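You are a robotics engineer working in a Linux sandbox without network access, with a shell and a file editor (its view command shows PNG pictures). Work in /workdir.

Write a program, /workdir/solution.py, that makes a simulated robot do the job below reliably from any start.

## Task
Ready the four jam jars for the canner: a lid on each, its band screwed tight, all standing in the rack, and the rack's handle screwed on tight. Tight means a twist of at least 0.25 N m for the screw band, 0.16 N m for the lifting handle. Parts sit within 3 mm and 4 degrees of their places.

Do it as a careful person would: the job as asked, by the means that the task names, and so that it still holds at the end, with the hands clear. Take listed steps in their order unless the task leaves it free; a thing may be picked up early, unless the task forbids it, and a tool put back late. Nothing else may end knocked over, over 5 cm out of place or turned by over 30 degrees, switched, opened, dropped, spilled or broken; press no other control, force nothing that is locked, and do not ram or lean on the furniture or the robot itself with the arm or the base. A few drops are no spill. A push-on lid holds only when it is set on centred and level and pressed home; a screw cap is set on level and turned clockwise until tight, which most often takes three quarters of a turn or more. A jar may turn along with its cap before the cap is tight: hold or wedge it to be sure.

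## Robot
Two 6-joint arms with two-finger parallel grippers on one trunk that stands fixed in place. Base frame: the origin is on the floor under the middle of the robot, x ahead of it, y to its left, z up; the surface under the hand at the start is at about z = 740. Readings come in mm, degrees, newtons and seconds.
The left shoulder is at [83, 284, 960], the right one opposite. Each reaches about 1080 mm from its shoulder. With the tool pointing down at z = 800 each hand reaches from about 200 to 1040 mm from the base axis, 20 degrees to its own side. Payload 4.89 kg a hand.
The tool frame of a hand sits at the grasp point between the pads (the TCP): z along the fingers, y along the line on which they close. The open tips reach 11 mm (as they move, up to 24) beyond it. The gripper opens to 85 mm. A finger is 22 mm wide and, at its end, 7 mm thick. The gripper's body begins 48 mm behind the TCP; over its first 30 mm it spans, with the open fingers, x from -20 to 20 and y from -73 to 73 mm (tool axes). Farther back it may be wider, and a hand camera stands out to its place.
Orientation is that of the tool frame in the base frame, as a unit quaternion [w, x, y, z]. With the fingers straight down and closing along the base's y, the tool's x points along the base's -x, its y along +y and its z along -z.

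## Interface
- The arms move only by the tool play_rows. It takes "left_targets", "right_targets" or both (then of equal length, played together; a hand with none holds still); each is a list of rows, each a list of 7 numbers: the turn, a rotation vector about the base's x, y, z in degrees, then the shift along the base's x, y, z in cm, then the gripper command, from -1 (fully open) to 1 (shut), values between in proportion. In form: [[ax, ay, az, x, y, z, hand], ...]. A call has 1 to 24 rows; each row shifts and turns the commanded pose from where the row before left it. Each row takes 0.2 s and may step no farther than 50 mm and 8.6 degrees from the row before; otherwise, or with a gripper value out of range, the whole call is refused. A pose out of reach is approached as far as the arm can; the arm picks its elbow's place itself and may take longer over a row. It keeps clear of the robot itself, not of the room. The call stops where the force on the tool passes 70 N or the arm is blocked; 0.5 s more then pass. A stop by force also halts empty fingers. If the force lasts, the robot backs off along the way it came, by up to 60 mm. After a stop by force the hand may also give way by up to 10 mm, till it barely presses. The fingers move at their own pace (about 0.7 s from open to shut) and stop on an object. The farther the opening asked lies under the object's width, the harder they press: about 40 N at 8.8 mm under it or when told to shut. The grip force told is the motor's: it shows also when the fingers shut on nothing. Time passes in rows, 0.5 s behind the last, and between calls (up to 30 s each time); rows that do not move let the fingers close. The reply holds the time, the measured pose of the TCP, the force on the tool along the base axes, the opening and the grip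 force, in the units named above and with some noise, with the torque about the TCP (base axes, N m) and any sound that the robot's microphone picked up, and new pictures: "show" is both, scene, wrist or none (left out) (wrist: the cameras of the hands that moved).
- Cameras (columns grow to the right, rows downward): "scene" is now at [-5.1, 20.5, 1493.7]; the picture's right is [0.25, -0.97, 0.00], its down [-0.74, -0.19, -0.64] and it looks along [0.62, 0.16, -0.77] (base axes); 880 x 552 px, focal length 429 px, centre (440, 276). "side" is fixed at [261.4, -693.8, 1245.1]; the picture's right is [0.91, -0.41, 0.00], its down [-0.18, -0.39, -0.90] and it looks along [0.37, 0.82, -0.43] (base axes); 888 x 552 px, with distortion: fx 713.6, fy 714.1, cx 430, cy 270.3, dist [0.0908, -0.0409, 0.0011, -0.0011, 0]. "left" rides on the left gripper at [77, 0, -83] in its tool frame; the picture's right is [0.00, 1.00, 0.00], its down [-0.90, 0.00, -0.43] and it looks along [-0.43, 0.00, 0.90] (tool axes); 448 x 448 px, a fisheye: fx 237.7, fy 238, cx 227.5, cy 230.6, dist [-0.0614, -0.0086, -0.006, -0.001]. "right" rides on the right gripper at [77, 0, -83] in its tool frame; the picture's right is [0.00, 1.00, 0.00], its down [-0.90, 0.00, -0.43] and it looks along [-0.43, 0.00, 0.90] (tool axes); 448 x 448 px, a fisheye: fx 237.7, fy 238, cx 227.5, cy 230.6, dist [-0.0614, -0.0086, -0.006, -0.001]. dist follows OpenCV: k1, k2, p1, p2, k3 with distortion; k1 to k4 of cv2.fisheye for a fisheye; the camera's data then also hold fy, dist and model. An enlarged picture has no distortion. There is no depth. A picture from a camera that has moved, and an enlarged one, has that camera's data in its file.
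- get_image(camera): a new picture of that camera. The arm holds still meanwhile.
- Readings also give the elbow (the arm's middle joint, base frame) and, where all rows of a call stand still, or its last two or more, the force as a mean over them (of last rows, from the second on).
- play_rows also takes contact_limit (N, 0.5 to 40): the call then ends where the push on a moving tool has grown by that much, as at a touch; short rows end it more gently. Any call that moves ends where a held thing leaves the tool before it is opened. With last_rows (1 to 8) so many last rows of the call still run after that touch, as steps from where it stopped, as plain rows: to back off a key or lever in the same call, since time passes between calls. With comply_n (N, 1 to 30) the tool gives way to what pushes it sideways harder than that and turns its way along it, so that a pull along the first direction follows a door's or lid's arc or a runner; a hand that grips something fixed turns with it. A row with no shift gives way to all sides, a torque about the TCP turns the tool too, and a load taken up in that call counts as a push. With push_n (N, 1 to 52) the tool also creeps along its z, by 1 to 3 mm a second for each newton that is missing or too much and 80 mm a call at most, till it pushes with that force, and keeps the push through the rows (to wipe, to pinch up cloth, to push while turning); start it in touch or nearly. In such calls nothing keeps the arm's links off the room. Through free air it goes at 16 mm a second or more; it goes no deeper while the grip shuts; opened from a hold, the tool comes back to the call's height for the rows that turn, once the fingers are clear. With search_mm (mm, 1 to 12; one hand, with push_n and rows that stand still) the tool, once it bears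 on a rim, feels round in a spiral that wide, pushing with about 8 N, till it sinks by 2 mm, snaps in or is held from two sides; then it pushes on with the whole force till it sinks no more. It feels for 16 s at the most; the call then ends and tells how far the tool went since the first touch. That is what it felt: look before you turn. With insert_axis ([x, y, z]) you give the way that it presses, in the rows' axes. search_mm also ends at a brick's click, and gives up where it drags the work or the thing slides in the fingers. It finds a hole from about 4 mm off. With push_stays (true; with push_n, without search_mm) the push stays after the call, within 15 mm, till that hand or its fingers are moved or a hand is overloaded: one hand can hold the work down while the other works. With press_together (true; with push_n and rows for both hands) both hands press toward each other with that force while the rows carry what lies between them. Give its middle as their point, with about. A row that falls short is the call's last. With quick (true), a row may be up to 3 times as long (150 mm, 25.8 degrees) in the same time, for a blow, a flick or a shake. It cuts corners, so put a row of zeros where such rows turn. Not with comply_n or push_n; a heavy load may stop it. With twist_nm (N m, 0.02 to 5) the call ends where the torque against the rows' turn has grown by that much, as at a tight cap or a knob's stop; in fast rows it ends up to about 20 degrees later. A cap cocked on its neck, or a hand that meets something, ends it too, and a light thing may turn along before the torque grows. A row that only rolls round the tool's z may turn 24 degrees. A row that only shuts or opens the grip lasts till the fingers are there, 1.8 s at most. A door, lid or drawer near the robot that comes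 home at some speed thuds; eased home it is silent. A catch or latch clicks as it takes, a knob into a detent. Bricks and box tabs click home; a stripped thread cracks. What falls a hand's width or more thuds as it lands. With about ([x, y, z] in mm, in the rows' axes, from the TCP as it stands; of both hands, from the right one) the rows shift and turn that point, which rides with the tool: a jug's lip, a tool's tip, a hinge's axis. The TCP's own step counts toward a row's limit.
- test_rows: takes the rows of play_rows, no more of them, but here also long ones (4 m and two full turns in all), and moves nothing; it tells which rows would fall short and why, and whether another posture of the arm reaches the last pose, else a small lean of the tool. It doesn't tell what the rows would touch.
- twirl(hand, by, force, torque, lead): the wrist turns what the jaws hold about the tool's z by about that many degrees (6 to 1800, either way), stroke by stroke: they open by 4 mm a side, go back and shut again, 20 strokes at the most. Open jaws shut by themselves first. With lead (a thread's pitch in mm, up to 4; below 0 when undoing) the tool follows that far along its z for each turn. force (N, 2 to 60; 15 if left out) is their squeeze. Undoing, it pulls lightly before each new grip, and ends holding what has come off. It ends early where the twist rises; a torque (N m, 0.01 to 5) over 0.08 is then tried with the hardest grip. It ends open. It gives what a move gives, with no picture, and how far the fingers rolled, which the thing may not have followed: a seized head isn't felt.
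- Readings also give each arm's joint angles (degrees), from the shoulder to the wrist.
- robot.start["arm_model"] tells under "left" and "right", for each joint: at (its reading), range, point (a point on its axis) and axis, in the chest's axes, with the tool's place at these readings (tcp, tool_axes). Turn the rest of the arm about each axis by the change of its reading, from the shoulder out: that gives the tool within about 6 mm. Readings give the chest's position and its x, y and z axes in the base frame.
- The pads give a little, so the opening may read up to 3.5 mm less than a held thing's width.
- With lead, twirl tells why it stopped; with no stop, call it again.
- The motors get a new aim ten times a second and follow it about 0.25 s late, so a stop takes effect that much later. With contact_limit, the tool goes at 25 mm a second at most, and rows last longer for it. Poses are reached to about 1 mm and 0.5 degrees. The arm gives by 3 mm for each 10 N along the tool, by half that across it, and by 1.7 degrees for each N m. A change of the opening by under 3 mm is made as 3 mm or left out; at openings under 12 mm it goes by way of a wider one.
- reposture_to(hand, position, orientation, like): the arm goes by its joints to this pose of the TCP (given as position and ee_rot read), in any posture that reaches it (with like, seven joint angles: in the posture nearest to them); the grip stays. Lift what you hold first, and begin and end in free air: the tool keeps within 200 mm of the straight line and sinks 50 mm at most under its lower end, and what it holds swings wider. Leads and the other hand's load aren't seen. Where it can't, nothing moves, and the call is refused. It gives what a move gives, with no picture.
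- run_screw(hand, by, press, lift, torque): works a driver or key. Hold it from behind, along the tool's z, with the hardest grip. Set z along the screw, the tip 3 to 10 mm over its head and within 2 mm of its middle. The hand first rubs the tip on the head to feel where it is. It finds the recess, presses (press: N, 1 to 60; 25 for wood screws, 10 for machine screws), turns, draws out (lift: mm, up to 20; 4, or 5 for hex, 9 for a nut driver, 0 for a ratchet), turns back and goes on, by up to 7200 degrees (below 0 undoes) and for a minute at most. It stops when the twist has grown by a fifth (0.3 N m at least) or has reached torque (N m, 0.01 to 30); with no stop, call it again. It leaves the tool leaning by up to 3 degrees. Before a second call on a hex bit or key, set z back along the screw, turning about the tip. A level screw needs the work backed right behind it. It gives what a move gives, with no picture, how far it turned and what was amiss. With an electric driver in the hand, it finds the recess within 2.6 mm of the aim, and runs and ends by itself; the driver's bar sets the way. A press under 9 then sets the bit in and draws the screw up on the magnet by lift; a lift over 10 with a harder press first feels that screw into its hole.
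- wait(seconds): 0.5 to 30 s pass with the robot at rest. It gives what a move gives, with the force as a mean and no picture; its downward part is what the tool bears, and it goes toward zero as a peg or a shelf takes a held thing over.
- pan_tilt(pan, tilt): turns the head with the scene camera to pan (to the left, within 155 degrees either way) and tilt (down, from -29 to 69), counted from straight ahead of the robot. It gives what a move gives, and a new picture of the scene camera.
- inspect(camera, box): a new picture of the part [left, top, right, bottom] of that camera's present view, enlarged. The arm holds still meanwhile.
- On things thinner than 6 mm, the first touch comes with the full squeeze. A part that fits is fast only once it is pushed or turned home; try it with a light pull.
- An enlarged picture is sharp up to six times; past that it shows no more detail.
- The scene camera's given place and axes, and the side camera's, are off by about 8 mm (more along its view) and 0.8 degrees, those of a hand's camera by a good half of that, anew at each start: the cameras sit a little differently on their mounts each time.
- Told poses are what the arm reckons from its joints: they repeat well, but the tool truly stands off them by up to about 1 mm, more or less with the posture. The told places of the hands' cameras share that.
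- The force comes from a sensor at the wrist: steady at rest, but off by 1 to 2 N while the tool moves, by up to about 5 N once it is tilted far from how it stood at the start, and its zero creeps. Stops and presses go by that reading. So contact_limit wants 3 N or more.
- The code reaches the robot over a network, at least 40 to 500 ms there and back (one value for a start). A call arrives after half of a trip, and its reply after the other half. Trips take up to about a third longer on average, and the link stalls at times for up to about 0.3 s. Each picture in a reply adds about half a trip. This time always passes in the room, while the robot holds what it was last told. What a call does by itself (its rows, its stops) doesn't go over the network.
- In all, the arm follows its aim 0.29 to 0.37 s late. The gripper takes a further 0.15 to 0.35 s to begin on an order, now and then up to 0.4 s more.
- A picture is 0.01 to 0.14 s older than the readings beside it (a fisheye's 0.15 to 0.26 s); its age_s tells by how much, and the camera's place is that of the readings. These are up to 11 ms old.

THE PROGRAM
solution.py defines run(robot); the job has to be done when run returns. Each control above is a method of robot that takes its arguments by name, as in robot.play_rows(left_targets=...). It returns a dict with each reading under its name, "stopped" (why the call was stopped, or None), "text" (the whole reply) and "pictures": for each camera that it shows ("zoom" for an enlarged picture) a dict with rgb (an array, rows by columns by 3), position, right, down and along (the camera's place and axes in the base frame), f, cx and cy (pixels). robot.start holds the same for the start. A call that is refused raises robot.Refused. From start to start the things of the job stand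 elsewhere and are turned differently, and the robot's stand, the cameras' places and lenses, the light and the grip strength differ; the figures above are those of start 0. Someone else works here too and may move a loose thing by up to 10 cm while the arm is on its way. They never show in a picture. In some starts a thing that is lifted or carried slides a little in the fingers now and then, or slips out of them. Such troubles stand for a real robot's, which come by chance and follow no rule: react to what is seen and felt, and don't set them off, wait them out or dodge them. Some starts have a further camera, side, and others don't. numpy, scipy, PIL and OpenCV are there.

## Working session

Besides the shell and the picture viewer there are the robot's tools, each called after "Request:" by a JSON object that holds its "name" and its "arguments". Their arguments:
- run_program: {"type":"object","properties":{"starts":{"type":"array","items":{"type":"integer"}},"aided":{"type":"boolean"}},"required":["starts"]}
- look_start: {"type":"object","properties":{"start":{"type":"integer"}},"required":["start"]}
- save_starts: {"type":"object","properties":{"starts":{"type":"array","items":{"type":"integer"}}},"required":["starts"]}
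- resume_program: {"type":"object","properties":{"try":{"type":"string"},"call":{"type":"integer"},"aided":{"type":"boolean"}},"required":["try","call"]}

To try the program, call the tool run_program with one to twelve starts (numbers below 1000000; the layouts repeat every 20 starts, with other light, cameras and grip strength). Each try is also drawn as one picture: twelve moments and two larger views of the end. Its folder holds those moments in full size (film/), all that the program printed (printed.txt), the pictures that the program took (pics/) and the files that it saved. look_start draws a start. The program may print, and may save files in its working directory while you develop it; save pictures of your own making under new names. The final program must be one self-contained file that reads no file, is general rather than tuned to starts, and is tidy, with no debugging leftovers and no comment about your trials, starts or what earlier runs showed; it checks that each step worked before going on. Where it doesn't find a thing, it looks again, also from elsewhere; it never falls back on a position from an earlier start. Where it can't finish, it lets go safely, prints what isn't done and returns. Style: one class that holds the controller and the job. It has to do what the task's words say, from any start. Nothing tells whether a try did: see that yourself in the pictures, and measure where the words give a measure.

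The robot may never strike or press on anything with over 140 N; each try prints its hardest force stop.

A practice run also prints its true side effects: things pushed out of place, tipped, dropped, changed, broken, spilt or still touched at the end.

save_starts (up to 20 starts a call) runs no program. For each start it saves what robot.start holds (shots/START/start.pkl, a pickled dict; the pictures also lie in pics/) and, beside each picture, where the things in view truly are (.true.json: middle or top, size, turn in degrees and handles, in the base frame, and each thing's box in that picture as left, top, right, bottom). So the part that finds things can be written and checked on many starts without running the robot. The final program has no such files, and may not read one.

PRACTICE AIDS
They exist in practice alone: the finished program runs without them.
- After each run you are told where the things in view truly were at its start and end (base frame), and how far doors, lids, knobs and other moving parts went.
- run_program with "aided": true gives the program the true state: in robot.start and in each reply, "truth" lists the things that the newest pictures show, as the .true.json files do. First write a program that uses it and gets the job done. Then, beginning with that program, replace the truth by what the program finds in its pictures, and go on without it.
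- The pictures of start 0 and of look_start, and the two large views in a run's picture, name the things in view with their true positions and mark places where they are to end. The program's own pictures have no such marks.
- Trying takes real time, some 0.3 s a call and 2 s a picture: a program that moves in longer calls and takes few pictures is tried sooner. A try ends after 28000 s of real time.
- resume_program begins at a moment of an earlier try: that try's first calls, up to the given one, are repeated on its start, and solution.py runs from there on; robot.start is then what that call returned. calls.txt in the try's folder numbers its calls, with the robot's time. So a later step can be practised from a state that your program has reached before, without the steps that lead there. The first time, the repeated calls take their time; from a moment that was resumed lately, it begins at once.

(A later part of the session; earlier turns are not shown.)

```bash
cd /workdir && cat dev/p3.py
```

```text
# ---------------------------------------------------------------- the shapes of the things

# Round things about their middle. Their solids are cylinders along the axis: radius, from, to.
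# Their circles show as edges: radius, height, the way that their outside faces along the axis
# (0 for a hole), how much they count, and whether the thing's colour ends there.
# Through a mouth (radius, height) one sees the inside.
SHAPES = {
    "jar": Record(colour="red", solids=[(23, -41, -34), (27.8, -34, 21), (24.2, 21, 33.5)],
                  circles=[(23, -41, -1, 0.7, 0), (27.8, -34, -1, 1, 1), (27.8, 21, 1, 1, 1), (24.2, 33.5, 1, 1, 1),
                           (24.2, 41, 1, 0.6, 0), (20, 40, 0, 0.4, 0)]),
    "lid": Record(colour="grey", solids=[(24.3, 2, 4.3), (18, -5, 2)],
                  circles=[(24.3, 4.3, 1, 1, 1), (24.3, 2, -1, 1, 1), (19.7, 0.5, -1, 1.5, 1), (17.8, -5, -1, 0.5, 0)]),
    "band": Record(colour="gold", solids=[(28.5, -8.5, 4), (27.3, 4, 9)], mouth=(25.4, -8.5),
                   circles=[(27.3, 9, 1, 1, 1), (28.6, -8.5, -1, 1, 1), (19.4, 9, 0, 1.5, 1), (25.5, -8.5, 0, 1, 0)]),
    "handle": Record(colour="grey", solids=[(15.8, 44, 58.5), (5, -46, 44), (11, -61.5, -46)],
                     circles=[(15.8, 58.5, 1, 1, 1), (15.8, 44, -1, 1, 1), (11, -46, 1, 1, 1), (11, -61.5, -1, 1, 1),
                              (12.8, 61.5, 1, 0.6, 0)]),
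    "rack": Record(colour="grey"),
    "post": Record(solids=[(13, -18, -5)]),
}
LID_SEAT, BAND_REST, BAND_SEAT = 41.0, 45.0, 39.0       # heights of their middles over the jar's
RACK_HALF, RACK_PLATE, RING_OFFSET, RING_TOP = 85.0, 8.0, 45.0, 33.0
HANDLE_REST, HANDLE_SEAT = 85.0, 82.0                   # heights of its middle over the rack's foot


def topped(part, height, colour):
    """The shape of a jar with a lid or a band on top."""
    jar, top = SHAPES["jar"], SHAPES[part]
    return Record(colour=colour, solids=jar.solids + [(r, low + height, high + height) for r, low, high in top.solids],
                  circles=jar.circles[:3] + [(r, z + height, *rest) for r, z, *rest in top.circles[:3]])


SHAPES.update(lidded=topped("lid", LID_SEAT, "red_or_grey"), banded=topped("band", BAND_REST, "red_or_gold"),
              closed=topped("band", BAND_SEAT, "red_or_gold"))
JARS = ("jar", "lidded", "banded", "closed")


def ring_places(rack):
    """The middles of the four jars when they stand in the rack."""
    sides = np.array([rack.axis, np.cross(UP, rack.axis)])
    return rack.centre + RING_OFFSET * np.array([[1, 1], [1, -1], [-1, -1], [-1, 1]]) @ sides + (RACK_PLATE + 41) * UP


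def rims(thing, grow=0.0):
    """For each solid of a round thing, points round its two ends."""
    circle = heading(np.arange(0, 360, 22.5))[:, :2] @ np.array(across(thing.axis))
    return [np.vstack([thing.centre + (radius + grow) * circle + z * thing.axis for z in (low - grow, high + grow)])
            for radius, low, high in SHAPES[thing.kind].solids]


def round_outline(shape, centres, axes, eye):
    """Edge points of round things seen from the eye: places, tangents, outward normals, lengths."""
    towards = eye - centres
    eye_height = np.sum(towards * axes, -1, keepdims=True)
    radial = towards - eye_height * axes
    eye_radius = np.linalg.norm(radial, axis=-1, keepdims=True) + 1e-6
    first = unit(radial + 1e-6 * across(axes)[0])
    frame = np.stack([first, np.cross(axes, first), axes], 1)
    parts = []
    for radius, height, facing, weight, painted in shape.circles:
        count = int(radius * 0.6) + 9
        phi = (np.arange(count) + 0.5) * 2 * np.pi / count + 0 * eye_radius
        cos, sin, one = np.cos(phi), np.sin(phi), np.ones_like(phi)
        outward = (cos, sin, facing * one) if facing else (-cos, -sin, 0 * one)
        parts.append((radius * cos, radius * sin, height * one, -sin, cos, 0 * one, *outward,
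                      weight * 2 * np.pi * radius / count * one, painted * one))
    for radius, low, high in shape.solids:
        count = int((high - low) / 8) + 1
        height = low + (np.arange(count) + 0.5) * (high - low) / count + 0 * eye_radius
        one = np.ones_like(height)
        cos = np.minimum(radius / eye_radius, 1) * one
        for sin in (np.sqrt(1 - cos ** 2), -np.sqrt(1 - cos ** 2)):
            parts.append((radius * cos, radius * sin, height, 0 * one, 0 * one, one, cos, sin, 0 * one,
                          (high - low) / count * (cos < 1), one))
    table = np.concatenate([np.stack(part, -1) for part in parts], 1)
    x, y, z, length = table[..., 0], table[..., 1], table[..., 2], table[..., 9]
    dx, dy, dz = eye_radius - x, -y, eye_height - z + 1e-9
    nearest, hidden = -(x * dx + y * dy) / (dx * dx + dy * dy + 1e-9), np.zeros(x.shape, bool)
    for radius, low, high in shape.solids:
        a, b = (low + 0.05 - z) / dz, (high - 0.05 - z) / dz
        enter, leave = np.maximum(np.minimum(a, b), 0), np.maximum(a, b)
        t = np.clip(nearest, enter, leave)
        hidden |= (leave > enter) & (np.hypot(x + t * dx, y + t * dy) < radius - 0.02)
    if hasattr(shape, "mouth"):
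        t = (shape.mouth[1] - z) / dz
        hidden &= (t < 0) | (np.hypot(x + t * dx, y + t * dy) > shape.mouth[0])
    return (centres[:, None] + table[..., :3] @ frame, table[..., 3:6] @ frame, table[..., 6:9] @ frame,
            length * ~hidden, table[..., 10])


def rack_outline(centres, axes, eye):
    """The same for the rack's plate, rings and stud; its centre lies on the table and its axis along a side."""
    rows = []
    for quarter in range(4):
        out, along = heading(90 * quarter), heading(90 * quarter + 90)
        rows += [[*(RACK_HALF * out + step * along), *along, *out, 10, 1] for step in np.linspace(-78, 78, 16)]
        for middle, radius, height, count in ((RING_OFFSET * (out + along), 30, RING_TOP, 12),
                                              (RING_OFFSET * (out + along), 32.7, RING_TOP, 12), (0, 12, 20, 3)):
            for angle in 90 * quarter + np.arange(count) * (360 if np.any(middle) else 90) / count:
                rows.append([*(middle + radius * heading(angle) + height * UP), *heading(angle + 90), *heading(angle), 6, 0])
    table = np.array(rows)
    frame = np.stack([axes, np.cross(UP, axes), UP + 0 * axes], 1)
    points, tangents, normals = (table[:, i:i + 3] @ frame for i in (0, 3, 6))
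    points = points + centres[:, None]
    far_side = (dot(normals, eye - points) < 0) * table[:, 10]
    return points + RACK_PLATE * far_side[..., None] * UP, tangents, normals, table[:, 9], table[:, 10]


def outline(kind, centres, axes, view):
    """A thing's edges in a picture: pixels, outward normals there, their lengths, and the places."""
    if kind == "rack":
        points, tangents, normals, length, painted = rack_outline(centres, axes, view.place)
    else:
        points, tangents, normals, length, painted = round_outline(SHAPES[kind], centres, axes, view.place)
    pixels = project(view, points)
    step = project(view, points + tangents) - pixels
    sight = unit(points - view.place)
    side = np.cross(tangents, sight)
    sign = np.sign(np.sum(side * normals, -1))[..., None]
    outward = unit(np.stack([step[..., 1], -step[..., 0]], -1)) * sign
    return Record(points=points, pixels=pixels, outward=outward, painted=painted,
                  length=length * np.linalg.norm(side, axis=-1))


# ---------------------------------------------------------------- fitting shapes to pictures

SLIDE = np.eye(6)[:2]
SHIFT = np.eye(6)[:3]
SLIDE_AND_TURN = np.eye(6)[[0, 1, 5]] * [1, 1, 1, 1, 1, 0.6]


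def any_way(thing):
    """The five ways in which a round thing can move, as rows of a shift and a turn."""
    turns = np.array(across(thing.axis)) * (1.0 if thing.kind == "handle" else 2.0)
    pivot = thing.axis * (22 if thing.kind in JARS else 0)
    return np.vstack([SHIFT, np.hstack([np.cross(pivot, np.radians(turns)), turns])])


def moved(thing, ways, amounts):
    """Centres and axes of the thing after these amounts of each way to move."""
    motion = np.atleast_2d(amounts) @ ways
    return thing.centre + motion[:, :3], unit(thing.axis + np.cross(np.radians(motion[:, 3:]), thing.axis))


def pose(kind, centre, axis=UP, score=0.0):
    return Record(kind=kind, centre=np.array(centre, float), axis=unit(axis), score=score)


def tilt_of(thing):
    return angle_between(thing.axis, UP) * (thing.kind != "rack")


def best_of(*fits):
    return max(fits, key=lambda fit: fit.score)


def pixels_per_mm(view, point):
    return view.focal[0] / np.linalg.norm(point - view.place)


def edge_image(view, colour, blur):
    """Per pixel: the doubled angle of any edge, and the way in which the colour fades."""
    blur = 2 ** (round(2 * np.log2(max(blur, 0.7))) / 2)
    if (colour, blur) not in view.edges:
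        inner = cv2.erode(view.free, np.ones((5, 5)))
        tones = cv2.GaussianBlur(view.tones, (0, 0), max(0.3, 0.3 * blur))
        gx, gy = (cv2.Sobel(tones, -1, *d) / 8 for d in ((1, 0), (0, 1)))
        floor = (0.035 / max(1, 0.4 * blur)) ** 2
        norm = inner / ((gx * gx + gy * gy).sum(2) + floor)
        paint = cv2.GaussianBlur(view.colours[colour] / np.float32(255), (0, 0), 0.7)
        planes = [(gx * gx - gy * gy).sum(2) * norm, 2 * (gx * gy).sum(2) * norm]
        planes += [-cv2.Sobel(paint, -1, *d) / 8 * inner * 2.5 * np.hypot(blur, 1) for d in ((1, 0), (0, 1))]
        view.edges[colour, blur] = cv2.GaussianBlur(np.dstack(planes).astype(np.float32), (0, 0), blur)
    return view.edges[colour, blur]


def likeness(kind, centres, axes, views, blur):
    """How well each pose matches the edges and the colour in the views, at a blur given in mm."""
    total = 0.0
    for view in views:
        line = outline(kind, centres, axes, view)
        found = sample(edge_image(view, SHAPES[kind].colour, blur * pixels_per_mm(view, centres[0])), line.pixels)
        nx, ny = line.outward[..., 0], line.outward[..., 1]
        edge = (nx * nx - ny * ny) * found[..., 0] + 2 * nx * ny * found[..., 1]
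        paint = nx * found[..., 2] + ny * found[..., 3]
        total = total + np.sum(line.length * (edge + line.painted * paint), 1) / np.sqrt(line.length.sum(1) * 300)
    return total / len(views)


def search(thing, views, ways, spread, finest=0.8):
    """The best pose near a guess, by drawing poses from an ever narrower cloud."""
    random = np.random.default_rng(0)
    count = 40 + 24 * len(ways)
    while True:
        blur = max(0.45 * spread, finest)
        amounts = random.normal(0, spread, (count, len(ways)))
        amounts[0] = 0
        scores = likeness(thing.kind, *moved(thing, ways, amounts), views, blur)
        best = np.argsort(-scores)[:count // 16]
        (centre,), (axis,) = moved(thing, ways, np.average(amounts[best], 0, np.arange(len(best), 0, -1) ** 2))
        thing = pose(thing.kind, centre, axis, scores[best[0]])
        spread *= 0.72
        if spread < finest:
            return thing


def measure(thing, view, reach):
    """For each visible point of the outline, the sharpest edge within reach and its weight."""
    line = outline(thing.kind, thing.centre[None], thing.axis[None], view)
    pixels, normal, length, points = line.pixels[0], line.outward[0], line.length[0], line.points[0]
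    use = (length > 0) & (sample(view.free, pixels) > 0.99)
    if not use.any():
        return None
    pixels, normal, scale = pixels[use], normal[use], pixels_per_mm(view, thing.centre)
    offsets = np.linspace(-1.3, 1.3, 21) * max(reach * scale, 1.5)
    sideways = normal[:, None, ::-1] * [1, -1] * max(1.0, scale)
    line = pixels[:, None] + offsets[:, None] * normal[:, None]
    strip = sum(sample(view.smooth, line + k * sideways) for k in (-1, 0, 1)) / 3
    change = np.linalg.norm(np.gradient(strip, offsets, axis=1), axis=-1)
    change *= (sample(view.free, line) > 0.99) / (strip.mean((1, 2))[:, None] + 30)
    peak = 1 + np.argmax((change * np.exp(-0.5 * np.linspace(-1.2, 1.2, 21) ** 2))[:, 1:-1], 1)
    before, at, after = (change[np.arange(len(peak)), peak + k] for k in (-1, 0, 1))
    bend = np.minimum(before - 2 * at + after, -1e-9)
    gap = offsets[peak] + np.clip((before - after) / (2 * bend), -1.5, 1.5) * (offsets[1] - offsets[0])
    full = length[use] * min(scale, 3)
    return Record(view=view, arms=points[use] - thing.centre, normal=normal, scale=scale, full=full.sum(),
                  target=pixels + gap[:, None] * normal,
                  weight=full * ramp(at - np.percentile(change, 25, axis=1), 0.012, 0.06))


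def gaps(edges, points):
    """How far (mm) the measured edges lie outside these points."""
    return np.sum((edges.target - project(edges.view, points)) * edges.normal, -1) / edges.scale


def snap(thing, views, ways, reaches=(2.5, 1.5, 1.0)):
    """Polish a pose by pulling its outline onto the edges; its score is the share that fits."""
    steps = 0.1 * np.vstack([np.zeros(6), ways])[:, None]
    for reach in reaches:
        found = [edges for edges in (measure(thing, view, reach) for view in views) if edges]
        if not found:
            return pose(thing.kind, thing.centre, thing.axis)
        table = np.hstack([gaps(e, thing.centre + e.arms + steps[..., :3] + np.cross(np.radians(steps[..., 3:]), e.arms))
                           for e in found])
        gap, slope, weight = table[0], 10 * (table[0] - table[1:]), np.concatenate([e.weight for e in found])
        amounts = np.zeros(len(ways))
        for _ in range(6):
            trust = weight / (1 + ((gap - amounts @ slope) / (0.5 * reach)) ** 2)
            amounts = np.linalg.solve((slope * trust) @ slope.T + 0.5 * np.eye(len(ways)), slope @ (trust * gap))
        (centre,), (axis,) = moved(thing, ways, amounts)
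        thing = pose(thing.kind, centre, axis, trust.sum() / sum(e.full for e in found))
    return thing


def sees(view, point, radius):
    """The share of a level disc about the point that the view shows."""
    return sample(view.free, project(view, point + radius * heading(np.arange(0, 360, 30)))).mean()


def lid_edges(lid, views):
    """The edges of a level lid in each of the views that show it whole."""
    found = [(search(search(lid, [view], SLIDE, 7, 2), [view], SHIFT, 3), view) for view in views
             if sees(view, lid.centre, 30) > 0.99 and np.linalg.norm(lid.centre - view.place) < 450]
    edges = [measure(snap(fit, [view], SHIFT), view, 1.2) for fit, view in found if fit.score > 0.6]
    return Record(centre=lid.centre, edges=[e for e in edges if e])


def calibrate(lids):
    """The turn and shift of a hand camera on its mount with which its views agree on the lids."""
    def errors(x):
        misses = [x[:3] / 0.5, x[3:6] / [4, 4, 8], x[6:7], x[7:] / 20]
        for lid, slide in zip(lids, x[7:].reshape(-1, 2) @ np.eye(3)[:2]):
            for e in lid.edges:
                mount(e.view, x[:6])
                misses.append((gaps(e, lid.centre + slide + e.arms) - x[6] / e.scale) * np.sqrt(e.weight / 30) / 0.3)
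        return np.concatenate(misses)

    return least_squares(errors, np.zeros(7 + 2 * len(lids)), loss="soft_l1", f_scale=0.7).x[:6]


def locate(thing, views):
    """A thing's exact pose from near views; its score tells how well it matches them."""
    if thing.kind == "rack":
        best, ways = search(thing, views, SLIDE_AND_TURN, 4, 0.6), SLIDE_AND_TURN
    else:
        best = search(thing, views, any_way(thing), 4, 0.5)
        ways = any_way(best)
        if abs(best.axis[2]) > 0.9:
            level = search(pose(thing.kind, thing.centre, best.axis * UP), views, SHIFT, 4, 0.5)
            if level.score > best.score - 0.1 or thing.kind in JARS and abs(best.axis[2]) > 0.995:
                best, ways = snap(level, views, SHIFT, (1.5, 1.0)), SHIFT
                best.score = level.score
                rest = rest_height(best)
                if abs(rest - best.centre[2]) < 4:
                    sight = best.centre - views[0].place
                    best.centre, ways = best.centre + sight * (rest - best.centre[2]) / sight[2], SLIDE
    fit = snap(best, views, ways, (1.5, 1.0, 0.7))
    return pose(thing.kind, fit.centre, fit.axis, best.score)


def lowest(kind, axis):
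    """How far below its middle a round thing reaches with this axis."""
    return max(radius * np.hypot(*axis[:2]) - height * axis[2] for radius, height, *_ in SHAPES[kind].circles)


def rest_height(thing):
    """The nearest height at which a level thing can rest: on the table, a board, a post or the rack."""
    supports = {"lid": (0, BOARD, 21), "closed": (0, RACK_PLATE)}.get(thing.kind, (0, BOARD))
    heights = TABLE + lowest(thing.kind, thing.axis) + np.array(supports)
    return heights[np.argmin(np.abs(heights - thing.centre[2]))]
```

```bash
cd /workdir && cat dev/p4.py dev/p5.py
```

```text
# ---------------------------------------------------------------- finding things

CELL = 4.0                          # side of a cell of the maps of the table
ROOM = (np.array([100.0, -750.0]), np.array([1400.0, 1000.0]))
LEAST_SCORE = dict(rack=0.7, closed=0.7, banded=0.7, lidded=0.8, jar=0.75, lid=0.9, band=0.65, handle=0.55)


def grid(z=TABLE):
    xs, ys = (np.arange(low, high, CELL) for low, high in zip(*ROOM))
    return np.stack([*np.meshgrid(xs, ys, indexing="ij"), np.full((len(xs), len(ys)), z)], -1)


def look_up(plane, points):
    """A map's values under these points."""
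    cells = np.clip(np.round((points[..., :2] - ROOM[0]) / CELL).astype(int), 0, np.array(plane.shape) - 1)
    return plane[cells[..., 0], cells[..., 1]]


def ring_mean(plane, inner, outer):
    """The mean of a map over a ring about each cell."""
    steps = np.arange(-int(outer / CELL), int(outer / CELL) + 1) * CELL
    radius = np.hypot(*np.meshgrid(steps, steps))
    kernel = ((radius >= inner) & (radius <= outer)).astype(np.float32)
    return cv2.filter2D(plane.astype(np.float32), -1, kernel / kernel.sum(), borderType=cv2.BORDER_REPLICATE)


def peaks(score, least, spacing):
    """The cells at which the score is highest within the spacing, best first."""
    top = (score >= ndimage.maximum_filter(score, 2 * int(spacing / CELL) + 1)) & (score > least)
    return sorted(zip(*np.nonzero(top)), key=lambda cell: -score[cell])


def rectangles(plane, size, rim, yaws, least):
    """Rectangles that are brighter in a map than what lies round them: cell, yaw and score of each."""
    steps = np.arange(-1, 1.001, 1 / int(0.75 * max(size) / CELL + 5)) * int(0.75 * max(size) / CELL + 5) * CELL
    offsets = np.stack(np.meshgrid(steps, steps, indexing="ij"), -1)
    scores = []
    for yaw in yaws:
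        depth = np.min(np.array(size) / 2 - np.abs(offsets @ turn(UP * yaw)[:2, :2]), -1)
        inside, outside = ((depth > 0) & (depth < rim)), ((depth < 0) & (depth > -16))
        kernel = inside / inside.sum() - outside / outside.sum()
        scores.append(cv2.filter2D(plane.astype(np.float32), -1, kernel, borderType=cv2.BORDER_REPLICATE))
    best, which = np.max(scores, 0), np.argmax(scores, 0)
    return [(cell, yaws[which[cell]], best[cell]) for cell in peaks(best, least, 0.7 * min(size))]


def best_views(views, point, radius, count):
    """What is round a point, from the nearest of the views that show most of it."""
    worth = [sees(view, point, radius) ** 2 * pixels_per_mm(view, point) for view in views]
    return [cropped(views[i], point, 170) for i in np.argsort(worth)[::-1][:count] if worth[i] > 0.3 * max(worth)]


def sightings(kind, views):
    """Places where the views' colours hint at a thing of this kind, best first."""
    def share(colour, height):
        return vote(views, colour, grid(TABLE + height))

    if kind == "rack":
        found = rectangles(share("grey", 8), (2 * RACK_HALF,) * 2, 60, np.arange(0, 90, 5), 0.35)
        return [pose(kind, grid()[cell], heading(yaw), score) for cell, yaw, score in found]
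    if kind in JARS:
        red = share("red", 40) if kind == "jar" else np.maximum(share("red", 28), share("white", 86))
        layers = {40: ring_mean(red, 0, 24) - 1.2 * ring_mean(red, 52, 64)}
    elif kind == "band":
        golds = {height: share("gold", height + 5) for height in (17, 86)}
        layers = {height: ring_mean(gold, 19, 29) - 0.3 * ring_mean(gold, 0, 10) - ring_mean(gold, 38, 48)
                  for height, gold in golds.items()}
    elif kind == "lid":
        layers = {height - 5: ring_mean(share("white", height), 0, 20) - ring_mean(share("grey", height), 30, 40)
                  for height in (14, 31, 88)}
    else:
        darks = {height: share("dark", height) for height in (24, 110)}
        layers = {height: ring_mean(dark, 0, 12) - ring_mean(dark, 24, 34) for height, dark in darks.items()}
    found = [pose(kind, grid(TABLE + height)[cell], UP, score[cell])
             for height, score in layers.items() for cell in peaks(score, 0.17, 24)]
    return sorted(found, key=lambda thing: -thing.score)


def lids_on_posts(views):
    """Roughly where the lids lie on their posts, for cameras that are not calibrated yet."""
    lids = []
    for hint in sightings("lid", views):
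        if 20 < hint.centre[2] - TABLE < 40 and hint.score > 0.4:
            lids.append(hint)
    return lids[:4]


def attitudes(hint):
    """The ways in which a thing that was sighted might stand, lean or lie."""
    kind = hint.kind
    tilts = {"jar": (0, 17, 35, 60, 90, 180), "closed": (0, 17, 35, 60, 90, 180), "band": (0, 15, 90, 180), "lid": (0, 180),
             "handle": (0,) if hint.centre[2] > TABLE + 60 else (75, 88, 100, 112)}.get(kind, (0,))
    guesses = []
    for tilt in tilts:
        count = int(1 + (36 if kind == "handle" else 18) * np.sin(np.radians(tilt)) + 4 * (0 < tilt < 180))
        for azimuth in np.arange(count) * 360 / count:
            axis = np.sin(np.radians(tilt)) * heading(azimuth) + np.cos(np.radians(tilt)) * UP
            centre = hint.centre + axis * {"lid": 0, "band": 0, "handle": -51}.get(kind, 5)
            if kind not in ("lid", "handle") and hint.centre[2] < TABLE + 60:
                centre[2] = TABLE + BOARD / 2 + lowest(kind, axis)
            guesses.append(pose(kind, centre, axis))
    return guesses


def recognise(hint, views, as_it_is=0):
    """The pose that best explains a sighting."""
    views = best_views(views, hint.centre, 90 if hint.kind == "rack" else 40, 5)
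    if not views:
        return pose(hint.kind, hint.centre, hint.axis)
    if hint.kind == "rack":
        return search(hint, views, SLIDE_AND_TURN, 5)
    if as_it_is:
        return search(hint, views, any_way(hint), as_it_is)
    guesses = attitudes(hint)
    shifts = np.random.default_rng(0).normal(0, 5, (12, 3)) * [1, 1, 0.6]
    for guess in guesses:
        scores = likeness(guess.kind, guess.centre + shifts, guess.axis + 0 * shifts, views, 3.0)
        guess.centre, guess.score = guess.centre + shifts[np.argmax(scores)], scores.max()
    chosen = []
    for guess in sorted(guesses, key=lambda thing: -thing.score):
        if len(chosen) < 3 and all(angle_between(guess.axis, other.axis) > 30 for other in chosen):
            chosen.append(guess)
    if not any(guess is guesses[0] for guess in chosen):
        chosen.append(guesses[0])
    fits = [search(guess, views, any_way(guess), 5) for guess in chosen]
    return max(fits, key=lambda fit: fit.score - 0.15 * (fit.axis[2] < -0.7))


def flipped(thing, views):
    """The best pose of a thing with its top and its bottom exchanged."""
    return locate(recognise(pose(thing.kind, thing.centre, -thing.axis), views, as_it_is=6), views)


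def identify(views, room, wanted, known):
    """The wanted numbers of things of each kind, from the views and from where they were last seen."""
    found, inland = [], ndimage.distance_transform_edt(room.table) * CELL

    def taken(thing, others):
        hosts = {"rack": (), "lid": JARS[1:], "band": JARS[2:]}.get(thing.kind, JARS)
        return any(distance_to(other, thing.centre) < 4 for other in others if other.kind in (thing.kind, *hosts))

    def likeliest(things):
        """The table's edge is easily taken for a thing, and so is what a near look has disproved."""
        return sorted(things, key=lambda thing: 0.25 * (look_up(inland, thing.centre) < 30) - thing.score + 0.3 * sum(
            other.kind == thing.kind and level_distance(other.centre, thing.centre) < 20 for other in room.disproved))

    for kind, count in wanted.items():
        options = [recognise(thing, views, as_it_is=3) for thing in known if thing.kind == kind]
        for option in options:
            option.score += 0.1
        hints = [hint for hint in sightings(kind, views) if look_up(room.table, hint.centre)] if count else []
        tries = count + (5 if kind == "handle" else 3)
        for hint in likeliest(hints):
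            if tries and not taken(hint, found + [option for option in options if option.score > 1.1]):
                options.append(recognise(hint, views))
                tries -= 1
        for option in likeliest(options):
            if count and option.score > LEAST_SCORE[kind] and not taken(option, found):
                found.append(option)
                count -= 1
    return found


def map_room(views):
    """Where the table is bare, and how high the boards, the walls and the standing card are."""
    cells = grid()
    wood = vote(views, "wood", cells)
    labels, _ = ndimage.label(ndimage.distance_transform_edt(ring_mean(wood, 0, 6) > 0.6) * CELL > 20)
    core = labels == 1 + np.argmax(np.bincount(labels.ravel())[1:])
    grown = ndimage.distance_transform_edt(~np.pad(core, 40)) * CELL < 150
    table = ndimage.distance_transform_edt(grown)[40:-40, 40:-40] * CELL > 130
    height = np.where(table, TABLE, 0.0)
    pale = vote(views, "pale", cells + BOARD * UP)
    pale = np.where(wood > 0.6, pale, np.median(pale[core]) + 0.15)
    bare = table & (wood > 0.6)
    for cell, yaw, _ in rectangles(pale, (320, 345), 16, np.arange(0, 180, 3), 0.1)[:2]:
        depth = np.min([160, 172.5] - np.abs((cells - cells[cell])[..., :2] @ turn(UP * yaw)[:2, :2]), -1)
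        height[depth > 0] = TABLE + BOARD
        bare &= np.abs(depth) > 3
    # What is not table and has table before it, seen from the robot, is a wall or a leaning card.
    grey = vote(views, "grey", cells) > 0.4
    behind = ~table & (np.cumsum(table, 0) > 0)
    beside = ~table & ~table.any(0) & (grey.sum(0) > 25)
    back = np.percentile([len(column) - np.argmax(column[::-1]) for column in table.T if column.any()], 75)
    depth = np.cumsum(behind, 0) * CELL
    height = np.where(behind, TABLE + 1.5 * depth, height)
    height[behind & (np.arange(len(cells)) > back)[:, None] | beside] = 2000
    coarse = ndimage.maximum_filter(height, 3)[::3, ::3]
    levels = TABLE + 3 * CELL * np.arange(70)
    space = ndimage.distance_transform_edt((coarse[..., None] < levels) | (coarse[..., None] <= TABLE + BOARD))
    return Record(table=table, bare=bare, floor=ndimage.maximum_filter(np.clip(height, TABLE, TABLE + BOARD), 3),
                  space=((space - 0.5) * 3 * CELL).astype(np.float32), failed=[], disproved=[])


# ---------------------------------------------------------------- the arms and the space round them

LINK = 56.0                         # radius of the balls that cover an arm


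def shoulder(hand):
    return np.array([60.0, 420.0 * SIDE[hand], 960.0])


def posture(hand, tool):
    """For poses of the tool: the wrist's roll, the least angle to a joint's limit, and points along the arm."""
    side, base, x, z = SIDE[hand], shoulder(hand), tool.axes[..., 0], tool.axes[..., 2]
    wrist = tool.place - 242 * z
    swing = np.degrees(np.arctan2(wrist[..., 1] - base[1], wrist[..., 0] - base[0])
                       + side * np.arcsin(134 / np.maximum(level_distance(wrist, base), 135)))
    ahead, inward = heading(swing), heading(swing - 90 * side)
    link = side * unit(np.cross(inward, z))
    knuckle = wrist - 100 * link
    out, up = dot(knuckle - base, ahead), knuckle[..., 2] - base[2]
    fold = np.arccos(np.clip((out ** 2 + up ** 2 - 425 ** 2 - 392 ** 2) / (2 * 425 * 392), -1, 1))
    lift = np.arctan2(out, up) - np.arctan2(392 * np.sin(fold), 425 + 392 * np.cos(fold))
    elbow = base + 425 * (np.sin(lift)[..., None] * ahead + np.cos(lift)[..., None] * UP)
    fold, lift = np.degrees(fold), np.degrees(lift)
    pitch = (lift + fold + 166 - np.degrees(np.arctan2(dot(link, ahead), link[..., 2]))) % 360 - 76
    bend = angle_between(z, inward)
    roll = side * np.degrees(np.arctan2(dot(np.cross(link, x), z), -dot(link, x)))
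    margin = np.min([fold - 12, 150 - fold, lift + 85, 102 - lift, pitch + 56, 263 - pitch,
                     bend - 12, 168 - bend, 170 - np.abs(roll)], 0)
    end = knuckle - 127 * inward
    points = [elbow + share * (end - elbow) for share in np.linspace(1, 0, 8)]
    points += [elbow + 134 * inward + share * (base - elbow) for share in (0, 0.2, 0.4)]
    points += [(end + knuckle) / 2, knuckle, (knuckle + wrist) / 2, wrist, wrist + 40 * z]
    return Record(roll=roll, margin=margin, points=np.stack(points, -2))


def hull(*widths):
    """Points that cover the hand at these openings, each with the room that it wants: rows of x, y, z, room."""
    boxes = gripper_boxes(max(widths))
    parts = [(box, 9, 0) for box in boxes[[0, 3]]] + [(box, 13, 0) for box in boxes[[1, 4]]]
    parts += [(box, 9, 0) for box in gripper_boxes(min(widths))[[0, 3]]]
    parts += [(box, 20, 4) for box in boxes[[2, 5, 6, 8, 9, 10]]]
    rows = [[*point, room] for box, spacing, room in parts for point in box_points(box, spacing)]
    return np.array(rows + [[0, 0, z, 43] for z in (-115, -140, -165)])


def beyond(*excess):
    """The distance to a box from how far a point lies beyond its faces; below zero inside."""
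    return np.linalg.norm(np.maximum(excess, 0), axis=0) + np.minimum(np.max(excess, 0), 0)


def distance_to(thing, points):
    offset = points - thing.centre
    if thing.kind == "rack":
        x, y, z = np.moveaxis(np.abs(offset @ np.array([thing.axis, np.cross(UP, thing.axis), UP]).T), -1, 0)
        return np.min([beyond(x - RACK_HALF, y - RACK_HALF, z - RACK_PLATE), beyond(np.hypot(x, y) - 12, z - 21),
                       beyond(np.abs(np.hypot(x - RING_OFFSET, y - RING_OFFSET) - 31.5) - 2, z - RING_TOP),
                       beyond(np.hypot(x, y) - 4, z - RING_TOP)], 0)
    height = offset @ thing.axis
    radial = np.linalg.norm(offset - height[..., None] * thing.axis, axis=-1)
    solids = SHAPES[thing.kind].solids + [(24.5, 33, 41)] * (thing.kind == "jar")
    return np.min([beyond(radial - radius, low - height, height - high) for radius, low, high in solids], 0)


def clearance(hand, tools, points, room, things, other):
    """For a row of tool poses, how far the hull's points and the arm keep from everything (-50 out of reach)."""
    arm = posture(hand, tools)
    result, reached = np.full(len(tools.place), -50.0), arm.margin > -4
    if not reached.any():
        return result
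    links = arm.points[reached]
    wants = np.concatenate([points[:, 3], np.full(links.shape[1], LINK)])
    body = tools.place[reached, None] + points[:, :3] @ tools.axes[reached].transpose(0, 2, 1)
    body = np.concatenate([body, links], 1)
    cells = (body - [*ROOM[0], TABLE]) / (3 * CELL)
    gap = ndimage.map_coordinates(room.space, np.moveaxis(cells, -1, 0), order=1, mode="nearest").astype(float)
    for thing in things:
        near = level_distance(body, thing.centre) < (220 if thing.kind == "rack" else 160)
        near &= body[..., 2] < thing.centre[2] + 170
        gap[near] = np.minimum(gap[near], distance_to(thing, body[near]))
    # The robot's trunk, the other hand and its arm, and the hand's own forearm.
    gap = np.minimum(gap, beyond(body[..., 0] - 150, np.abs(body[..., 1]) - 300, body[..., 2] - 1000))
    near = np.linalg.norm(body - other.place, axis=-1) < 330
    local = (body[near] - other.place) @ other.axes
    for low, high in gripper_boxes(72):
        gap[near] = np.minimum(gap[near], beyond(*np.maximum(low - local, local - high).T))
    for ball in posture(OTHER[hand], other).points:
        gap = np.minimum(gap, np.linalg.norm(body - ball, axis=-1) - LINK - 25 - 0.75 * wants)
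    for ball in np.moveaxis(links[:, :5], 1, 0):
        own = np.linalg.norm(body[:, :len(points) - 3] - ball[:, None], axis=-1) - 44
        gap[:, :len(points) - 3] = np.minimum(gap[:, :len(points) - 3], own)
    # The table's height is known well, so that a little room over it counts for more.
    over = body[..., 2] - look_up(room.floor, body)
    result[reached] = np.minimum(gap - wants, 3 * (over - wants)).min(1)
    return result


def blend(start, goal, step, long_way=False):
    """The poses from one to another, a row apart; what is upright in the hand at both ends stays so."""
    change = goal.axes @ start.axes.T
    yaw = wrap(2 * np.degrees(np.arctan2(*Rotation.from_matrix(change).as_quat()[2:])))
    tilt = turn_vector(turn(-yaw * UP) @ change)
    yaw -= 360 * np.sign(yaw) * long_way
    count = int(1 + max(np.linalg.norm(goal.place - start.place) / step, np.hypot(yaw, np.linalg.norm(tilt)) / 8.2))
    shares = np.arange(1, count + 1)[:, None] / count
    return frame(start.place + shares * (goal.place - start.place), turn(shares * yaw * UP) @ turn(shares * tilt) @ start.axes)


def joined(*paths):
    return frame(np.concatenate([path.place.reshape(-1, 3) for path in paths]),
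                 np.concatenate([path.axes.reshape(-1, 3, 3) for path in paths]))


def one_of(tools, index):
    return frame(tools.place[index], tools.axes[index])


def routes(hand, start, goal):
    """Ways from one pose to another, the lowest and straightest first."""
    upright = [frame(end.place, align(end.axes[:, 2], -UP) @ end.axes) for end in (start, goal)]
    for pull, straighten in ((0, False), (0, True), (70, False), (70, True)):
        for height in (0, 840, 870, 900, 940, 990, 1050):
            if 0 < height < min(start.place[2], goal.place[2]) + 10:
                continue
            ends = []
            for end in upright if straighten else (start, goal):
                inward = unit((shoulder(hand) + [400, 0, 0] - end.place) * [1, 1, 0])
                ends.append(shifted(end, max(height - end.place[2], 0) * UP + pull * inward))
            for long_way in (False, True):
                legs = [(start, ends[0], 25, False), (*ends, 40, long_way), (ends[1], goal, 14, False)]
                yield joined(start, *(blend(*leg) for leg in legs if np.abs(leg[0].place - leg[1].place).max() > 0.1
                                      or np.abs(leg[0].axes - leg[1].axes).max() > 0.002))


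# ---------------------------------------------------------------- ways to take hold of things

# A grip closes on this width at a height on the thing's axis, with the fingertips that much deeper.
# The tool leans away from the axis by one of the leans, and comes in along its z from a way back.
def grip_kind(width, height, depth, back, leans, shut=0):
    return Record(width=width, height=height, depth=depth, back=back, leans=np.array(leans, float), shut=shut)


HOLD = grip_kind(56, 6, 7, 60, (81, 72))
GRIPS = {
    "jar": [grip_kind(56, 8, 12, 62, (0, 15, -15, 30, -30, 45, -45, 60, 70, -70, 90, -90, 110, -110, 125, -125))],
    "lidded": [grip_kind(56, 8, 12, 66, (0, 15, 30, 45, 60))],
    "banded": [HOLD],
    "closed": [grip_kind(57, 37, 6, 28, (0, 12, -12, 25, -25)), grip_kind(56, 0, 10, 62, (60, 70, 90, -90, 110, -110))],
    "lid": [grip_kind(48.6, 3, 4, 16, (0, 8, -8, 16, -16), shut=41), grip_kind(48.6, 1, 2.5, 16, (180,), shut=41)],
    "band": [grip_kind(57, 2, depth, 24, (0, 10, -10, 20, -20, 32, -32)) for depth in (7, 3)]
            + [grip_kind(57, 0, 0.5, 38, (45, -45)), grip_kind(57, -2, 6, 24, (180, 165, 195))],
    "handle": [grip_kind(32, 52, 10, 30, (0,))] + [grip_kind(10, height, 6, 34, (45, 55, 65, 90, -90))
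                                                    for height in (10, -12, 24)],
}
ROLLS = np.arange(0, 360, 15)


def grasps(thing, grip, leans, rolls):
    """The poses of the tool in this grip, for each lean and each roll about the thing's axis."""
    lean, roll = (a.reshape(-1, 1) for a in np.meshgrid(np.radians(leans), np.radians(rolls), indexing="ij"))
    first, second = across(thing.axis)
    radial = np.cos(roll) * first + np.sin(roll) * second
    z = np.sin(lean) * radial - np.cos(lean) * thing.axis
    x = np.cos(lean) * radial + np.sin(lean) * thing.axis
    place = thing.centre + grip.height * thing.axis + (grip.depth - tip_reach(grip.width)) * z
    return frame(place, np.stack([x, np.cross(z, x), z], -1))


def parking(hand):
    return frame([390, 400 * SIDE[hand], 1010], DOWN)


def rate(hand, thing, grip, room, things):
    """The grasps of a thing and their worth, by lean and roll; below zero they can't be made."""
    tools = grasps(thing, grip, grip.leans, ROLLS)
    z, points = tools.axes[..., 2], hull(grip.width, grip.width + 14)
    margin = np.min([posture(hand, shifted(tools, step)).margin for step in (0, -grip.back * z, 35 * UP)], 0)
    gap = np.where((margin > 0) & (z[:, 2] < -0.15), 15.0, -50.0)
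    idle = shifted(parking(OTHER[hand]), [20, 25 * SIDE[hand], 0])
    for share in (0, 0.5, 1):
        good = gap > 0
        gap[good] = np.minimum(gap[good], clearance(hand, one_of(shifted(tools, -share * grip.back * z), good), points,
                                                    room, things, idle))
    eye = tools.place + tools.axes @ [77, 0, -190]
    sight = thing.centre + np.linspace(0.1, 0.5, 7)[:, None, None] * (eye - thing.centre)
    sight = np.min([distance_to(other, sight).min(0) for other in things if other.kind != "rack"] + [35 + 0 * gap], 0)
    worth = (20 + gap + 0.2 * np.minimum(margin, 20) + 0.1 * sight + 6 * -z[:, 2]
             - 14 * np.abs(tools.axes[:, 2, 1]) - 0.03 * np.repeat(np.abs(grip.leans), len(ROLLS)))
    for failed in room.failed:
        alike = (level_distance(tools.place, failed.place) < 25) & (np.abs(tools.axes[..., 1] @ failed.axes[:, 1]) > 0.8)
        worth = np.where(alike, 0.7 * worth, worth)
    return tools, np.where(gap > 1.5, worth, -100).reshape(len(grip.leans), -1)


def widest_sweep(hand, thing, grip, room, things, other):
    """The pose from which the hand can turn a thing farthest clockwise, and how far."""
    tools = grasps(thing, grip, [0], np.arange(720, 0, -5))
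    free = clearance(hand, one_of(tools, slice(72)), hull(grip.width, grip.width + 12), room, things, other) > 2.5
    runs, count = ndimage.label(np.tile(free, 2) & (posture(hand, tools).margin > 0))
    if not count:
        return None, 0
    run = np.nonzero(runs == 1 + np.argmax(np.bincount(runs)[1:]))[0]
    return one_of(tools, run[0]), 5 * (min(len(run), 60) - 1)


def plan_hold(jar, room, things):
    """How one hand can hold a standing jar from the side while the other turns its band."""
    options = []
    for hand in HANDS:
        tools, worth = rate(hand, jar, HOLD, room, things)
        for index in np.nonzero((worth.ravel() > 0) & (tools.axes[:, 1, 2] * SIDE[hand] < -0.6))[0]:
            tool = one_of(tools, index)
            _, sweep = widest_sweep(OTHER[hand], pose("band", jar.centre + (BAND_REST - 3) * UP), GRIPS["band"][0],
                                    room, things, tool)
            ease = min(posture(hand, shifted(tool, -125 * tool.axes[:, 2])).margin, 10)
            if sweep >= 70:
                options.append(Record(hand=hand, tool=tool, worth=worth.ravel()[index] + 0.05 * sweep + 0.3 * ease))
    return max(options, key=lambda option: option.worth, default=None)


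def free_spots(room, things):
    """Bare places on the table that both hands reach, the roomiest first and well apart."""
    cells = grid()
    space = np.minimum(ndimage.distance_transform_edt(room.table) * CELL + 40,
                       ndimage.distance_transform_edt(room.bare) * CELL + 70)
    for thing in things:
        space = np.minimum(space, level_distance(cells, thing.centre) - 80 * (thing.kind == "rack"))
    for hand in HANDS:
        space[posture(hand, frame(cells + 110 * UP, down(0))).margin < 8] = 0
    score = np.where(space > 105, np.minimum(space, 150) - 0.05 * (cells[..., 0] + np.abs(cells[..., 1])), 0)
    spots = []
    while score.max() > 0 and len(spots) < 12:
        spots.append(cells[np.unravel_index(np.argmax(score), score.shape)])
        score[level_distance(cells, spots[-1]) < 45] = 0
    return spots
```

```bash
cd /workdir && for s in 222 224 226; do echo "== $s"; grep -n -B8 -A16 "RAISED" runs/020_start$s/log.txt | cut -c1-200; done
```

```text
== 222
53- 307 #167   grip r w 56.1 tilt 0 off [-0.2  0.5  0.6] F [1.0, -0.4, -0.7]
54- 307 #168   ref [0.2 0.  1.3] 2.0deg s1.24  TRUE[-0.4 -0.3 -0. ]/t0
55- 311 #171   look r rack[598.5 113.2 740. ] t0 s1.42 d [2.3 0.8 0. ] n1  ERR[0.5 1.2 0. ]/t0
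56- 311 #172   load r closed slide [-0.5 -0.   0.4] 0.7deg s1.24/1.37  ['1.37']  TRUE[-0.2 -0.7  0.3]/t1
57- 318 #174   lower r closed -0.1 F [0.1, 0.3, -2.0] touch
58- 322 #178   look r closed[565.8 168.1 789. ] t0 s1.65 d [ 0.1  0.4 -0. ] n1  ERR[-0.2  0.1 -0. ]/t0
59- 322 #178 TO_STATION 
60- 333 #183   look l jar[692.2 559.  790. ] t0 s1.36 d [ 1.1 -3.   3. ] n3  ERR[-0.8  1.  -0. ]/t0
61: 343 #188 RAISED [('step', 1629), ('to_station', 1501), ('fetch', 1332), ('take', 1306), ('close_on', 1286), ('shut', 1291)] ['jar[692.4 558.9 790. ] t0 s1.52', 'jar[692.2 559.  790. ] t0 s1.35', '
62-Trouble: the left hand closed to 0.0 mm, not 56
63- 388 #216 stock missing [] 
64-     rack[595.7 112.8 740. ] t0 s1.46
65-     closed[568.  162.6 790.9] t8 s1.41
66-     jar[768.7 557.9 787.8] t4 s1.65
67-     jar[632.1 537.3 788.3] t6 s1.54
68-     jar[473.5 575.2 788.3] t34 s1.22
69-     lid[ 533.3 -229.2  764.6] t2 s1.56
70-     lid[ 513.4 -141.   765.4] t4 s1.56
71-     lid[ 621.4 -209.4  765.3] t4 s1.48
72-     band[ 670.2 -111.1  759. ] t3 s1.62
73-     band[699.2 283.9 761. ] t1 s1.60
74-     band[ 785.8 -161.6  756. ] t15 s1.57
75-     handle[667.6 -42.  808.3] t0 s1.15
76- 388 #216 TO_STATION 
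77- 417 #221   look l jar[632.8 534.8 790. ] t0 s1.48 d [ 0.6 -2.5  1.7] n3  ERR[-0.2  0.8 -0. ]/t0
== 224
12-     lid[ 676.1 -194.9  764.4] t6 s1.28
13-     band[ 612.  -291.9  758.2] t4 s1.54
14-     band[ 595.4 -132.6  757.4] t12 s1.51
15-     band[606.6 303.2 758.1] t14 s1.31
16-     band[802.  640.  755.4] t18 s1.28
17-     handle[ 806.4 -325.2  807.3] t1 s0.97
18-  86 #57 TO_STATION 
19- 122 #61   look l jar[640.7 515.4 790. ] t0 s1.37 d [-0.6 -0.3  1.8] n3  ERR[-0.3  0.4 -0. ]/t0
20: 130 #64 RAISED [('step', 1629), ('to_station', 1501), ('fetch', 1332), ('take', 1306), ('close_on', 1284)] ['jar[640.7 515.7 790. ] t0 s1.44', 'jar[640.7 515.4 790. ] t0 s1.37', 'jar[640.7 515.4 7
21-Trouble: the left hand met something on its way in
22- 177 #92 stock missing [] 
23-     rack[753.9 134.5 740. ] t0 s1.65
24-     jar[781.5 427.4 787.7] t2 s1.69
25-     jar[663.5 426.1 788.3] t2 s1.66
26-     jar[716.8 508.9 788.7] t0 s1.59
27-     jar[898.  345.1 786.7] t3 s1.40
28-     lid[ 766.3 -192.7  765.2] t6 s1.53
29-     lid[ 764.6 -102.1  764. ] t5 s1.46
30-     lid[ 675.9 -194.6  765.2] t6 s1.39
31-     lid[ 674.7 -103.7  765.5] t9 s1.38
32-     band[ 595.5 -133.   757.3] t14 s1.64
33-     band[ 611.7 -291.8  759.1] t4 s1.62
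34-     band[606.1 303.  757.6] t17 s1.42
35-     band[802.2 639.6 755.5] t17 s1.38
36-     handle[ 806.6 -324.7  808.2] t1 s1.07
== 226
95- 589 #296   grip l w 56.8 tilt 0 off [0.9 0.1 0.1] F [0.0, -0.1, -0.4]
96- 589 #297   ref [ 1.2 -0.4 -1.4] 0.5deg s1.28  TRUE[ 0.6 -0.3  0. ]/t0
97- 595 #300   look l rack[811.7 247.6 740. ] t0 s1.17 d [-0.6  0.   0. ] n1  ERR[-0.3 -1.4  0. ]/t0
98- 595 #301   load l closed slide [-0.3 -0.1  0.6] 0.3deg s1.28/1.41  ['1.41']  TRUE[ 1.   0.6 -0.3]/t1
99- 605 #305   lower l closed 0.2 F [-0.1, 0.0, -1.6] touch
100- 610 #309   look l closed[841.7 304.7 789. ] t0 s1.65 d [ 0.4  0.7 -0. ] n1  ERR[-1.3 -0.3 -0. ]/t0
101- 610 #309 TO_STATION 
102- 617 #313   look l jar[908.5 570.1 790. ] t0 s1.37 d [0.3 0.5 1.1] n3  ERR[-0.5 -0.9 -0. ]/t0
103: 625 #317 RAISED [('step', 1629), ('to_station', 1501), ('fetch', 1332), ('take', 1306), ('close_on', 1284)] ['jar[908.5 570.3 790. ] t0 s1.46', 'jar[908.5 570.1 790. ] t0 s1.37', 'jar[908.5 570.1
104-Trouble: the left hand met something on its way in
105- 677 #345 stock missing [] 
106-     rack[811.6 245.9 740. ] t0 s1.44
107-     closed[841.7 301.6 791.3] t4 s1.84
108-     closed[754.4 273.6 790.8] t5 s1.75
109-     jar[828.7 613.  785.8] t3 s1.61
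110-     jar[867.2 539.4 785. ] t4 s1.49
111-     lid[872.1 -73.8 766.2] t7 s1.59
112-     lid[871.6  16.3 765.1] t6 s1.54
113-     band[989.3 635.9 760.1] t5 s1.47
114-     band[ 981.4 -119.5  753.8] t21 s1.41
115-     handle[ 926.9 -220.2  806.5] t0 s0.90
116- 677 #345 TO_STATION 
117- 711 #350   look l jar[863.6 539.6 776.4] t180 s0.70 d [-3.8  0.4  5. ] n5  ERR[-0.6 -0.2 -0. ]/t0
118- 723 #355   grip l w 56.0 tilt 0 off [-0.1  0.2 -0. ] F [0.6, 0.1, -0.4]
119- 723 #356   ref [-0.1 -0.5  0.4] 0.8deg s0.47  TRUE[-0.4  0.2  0. ]/t0
```

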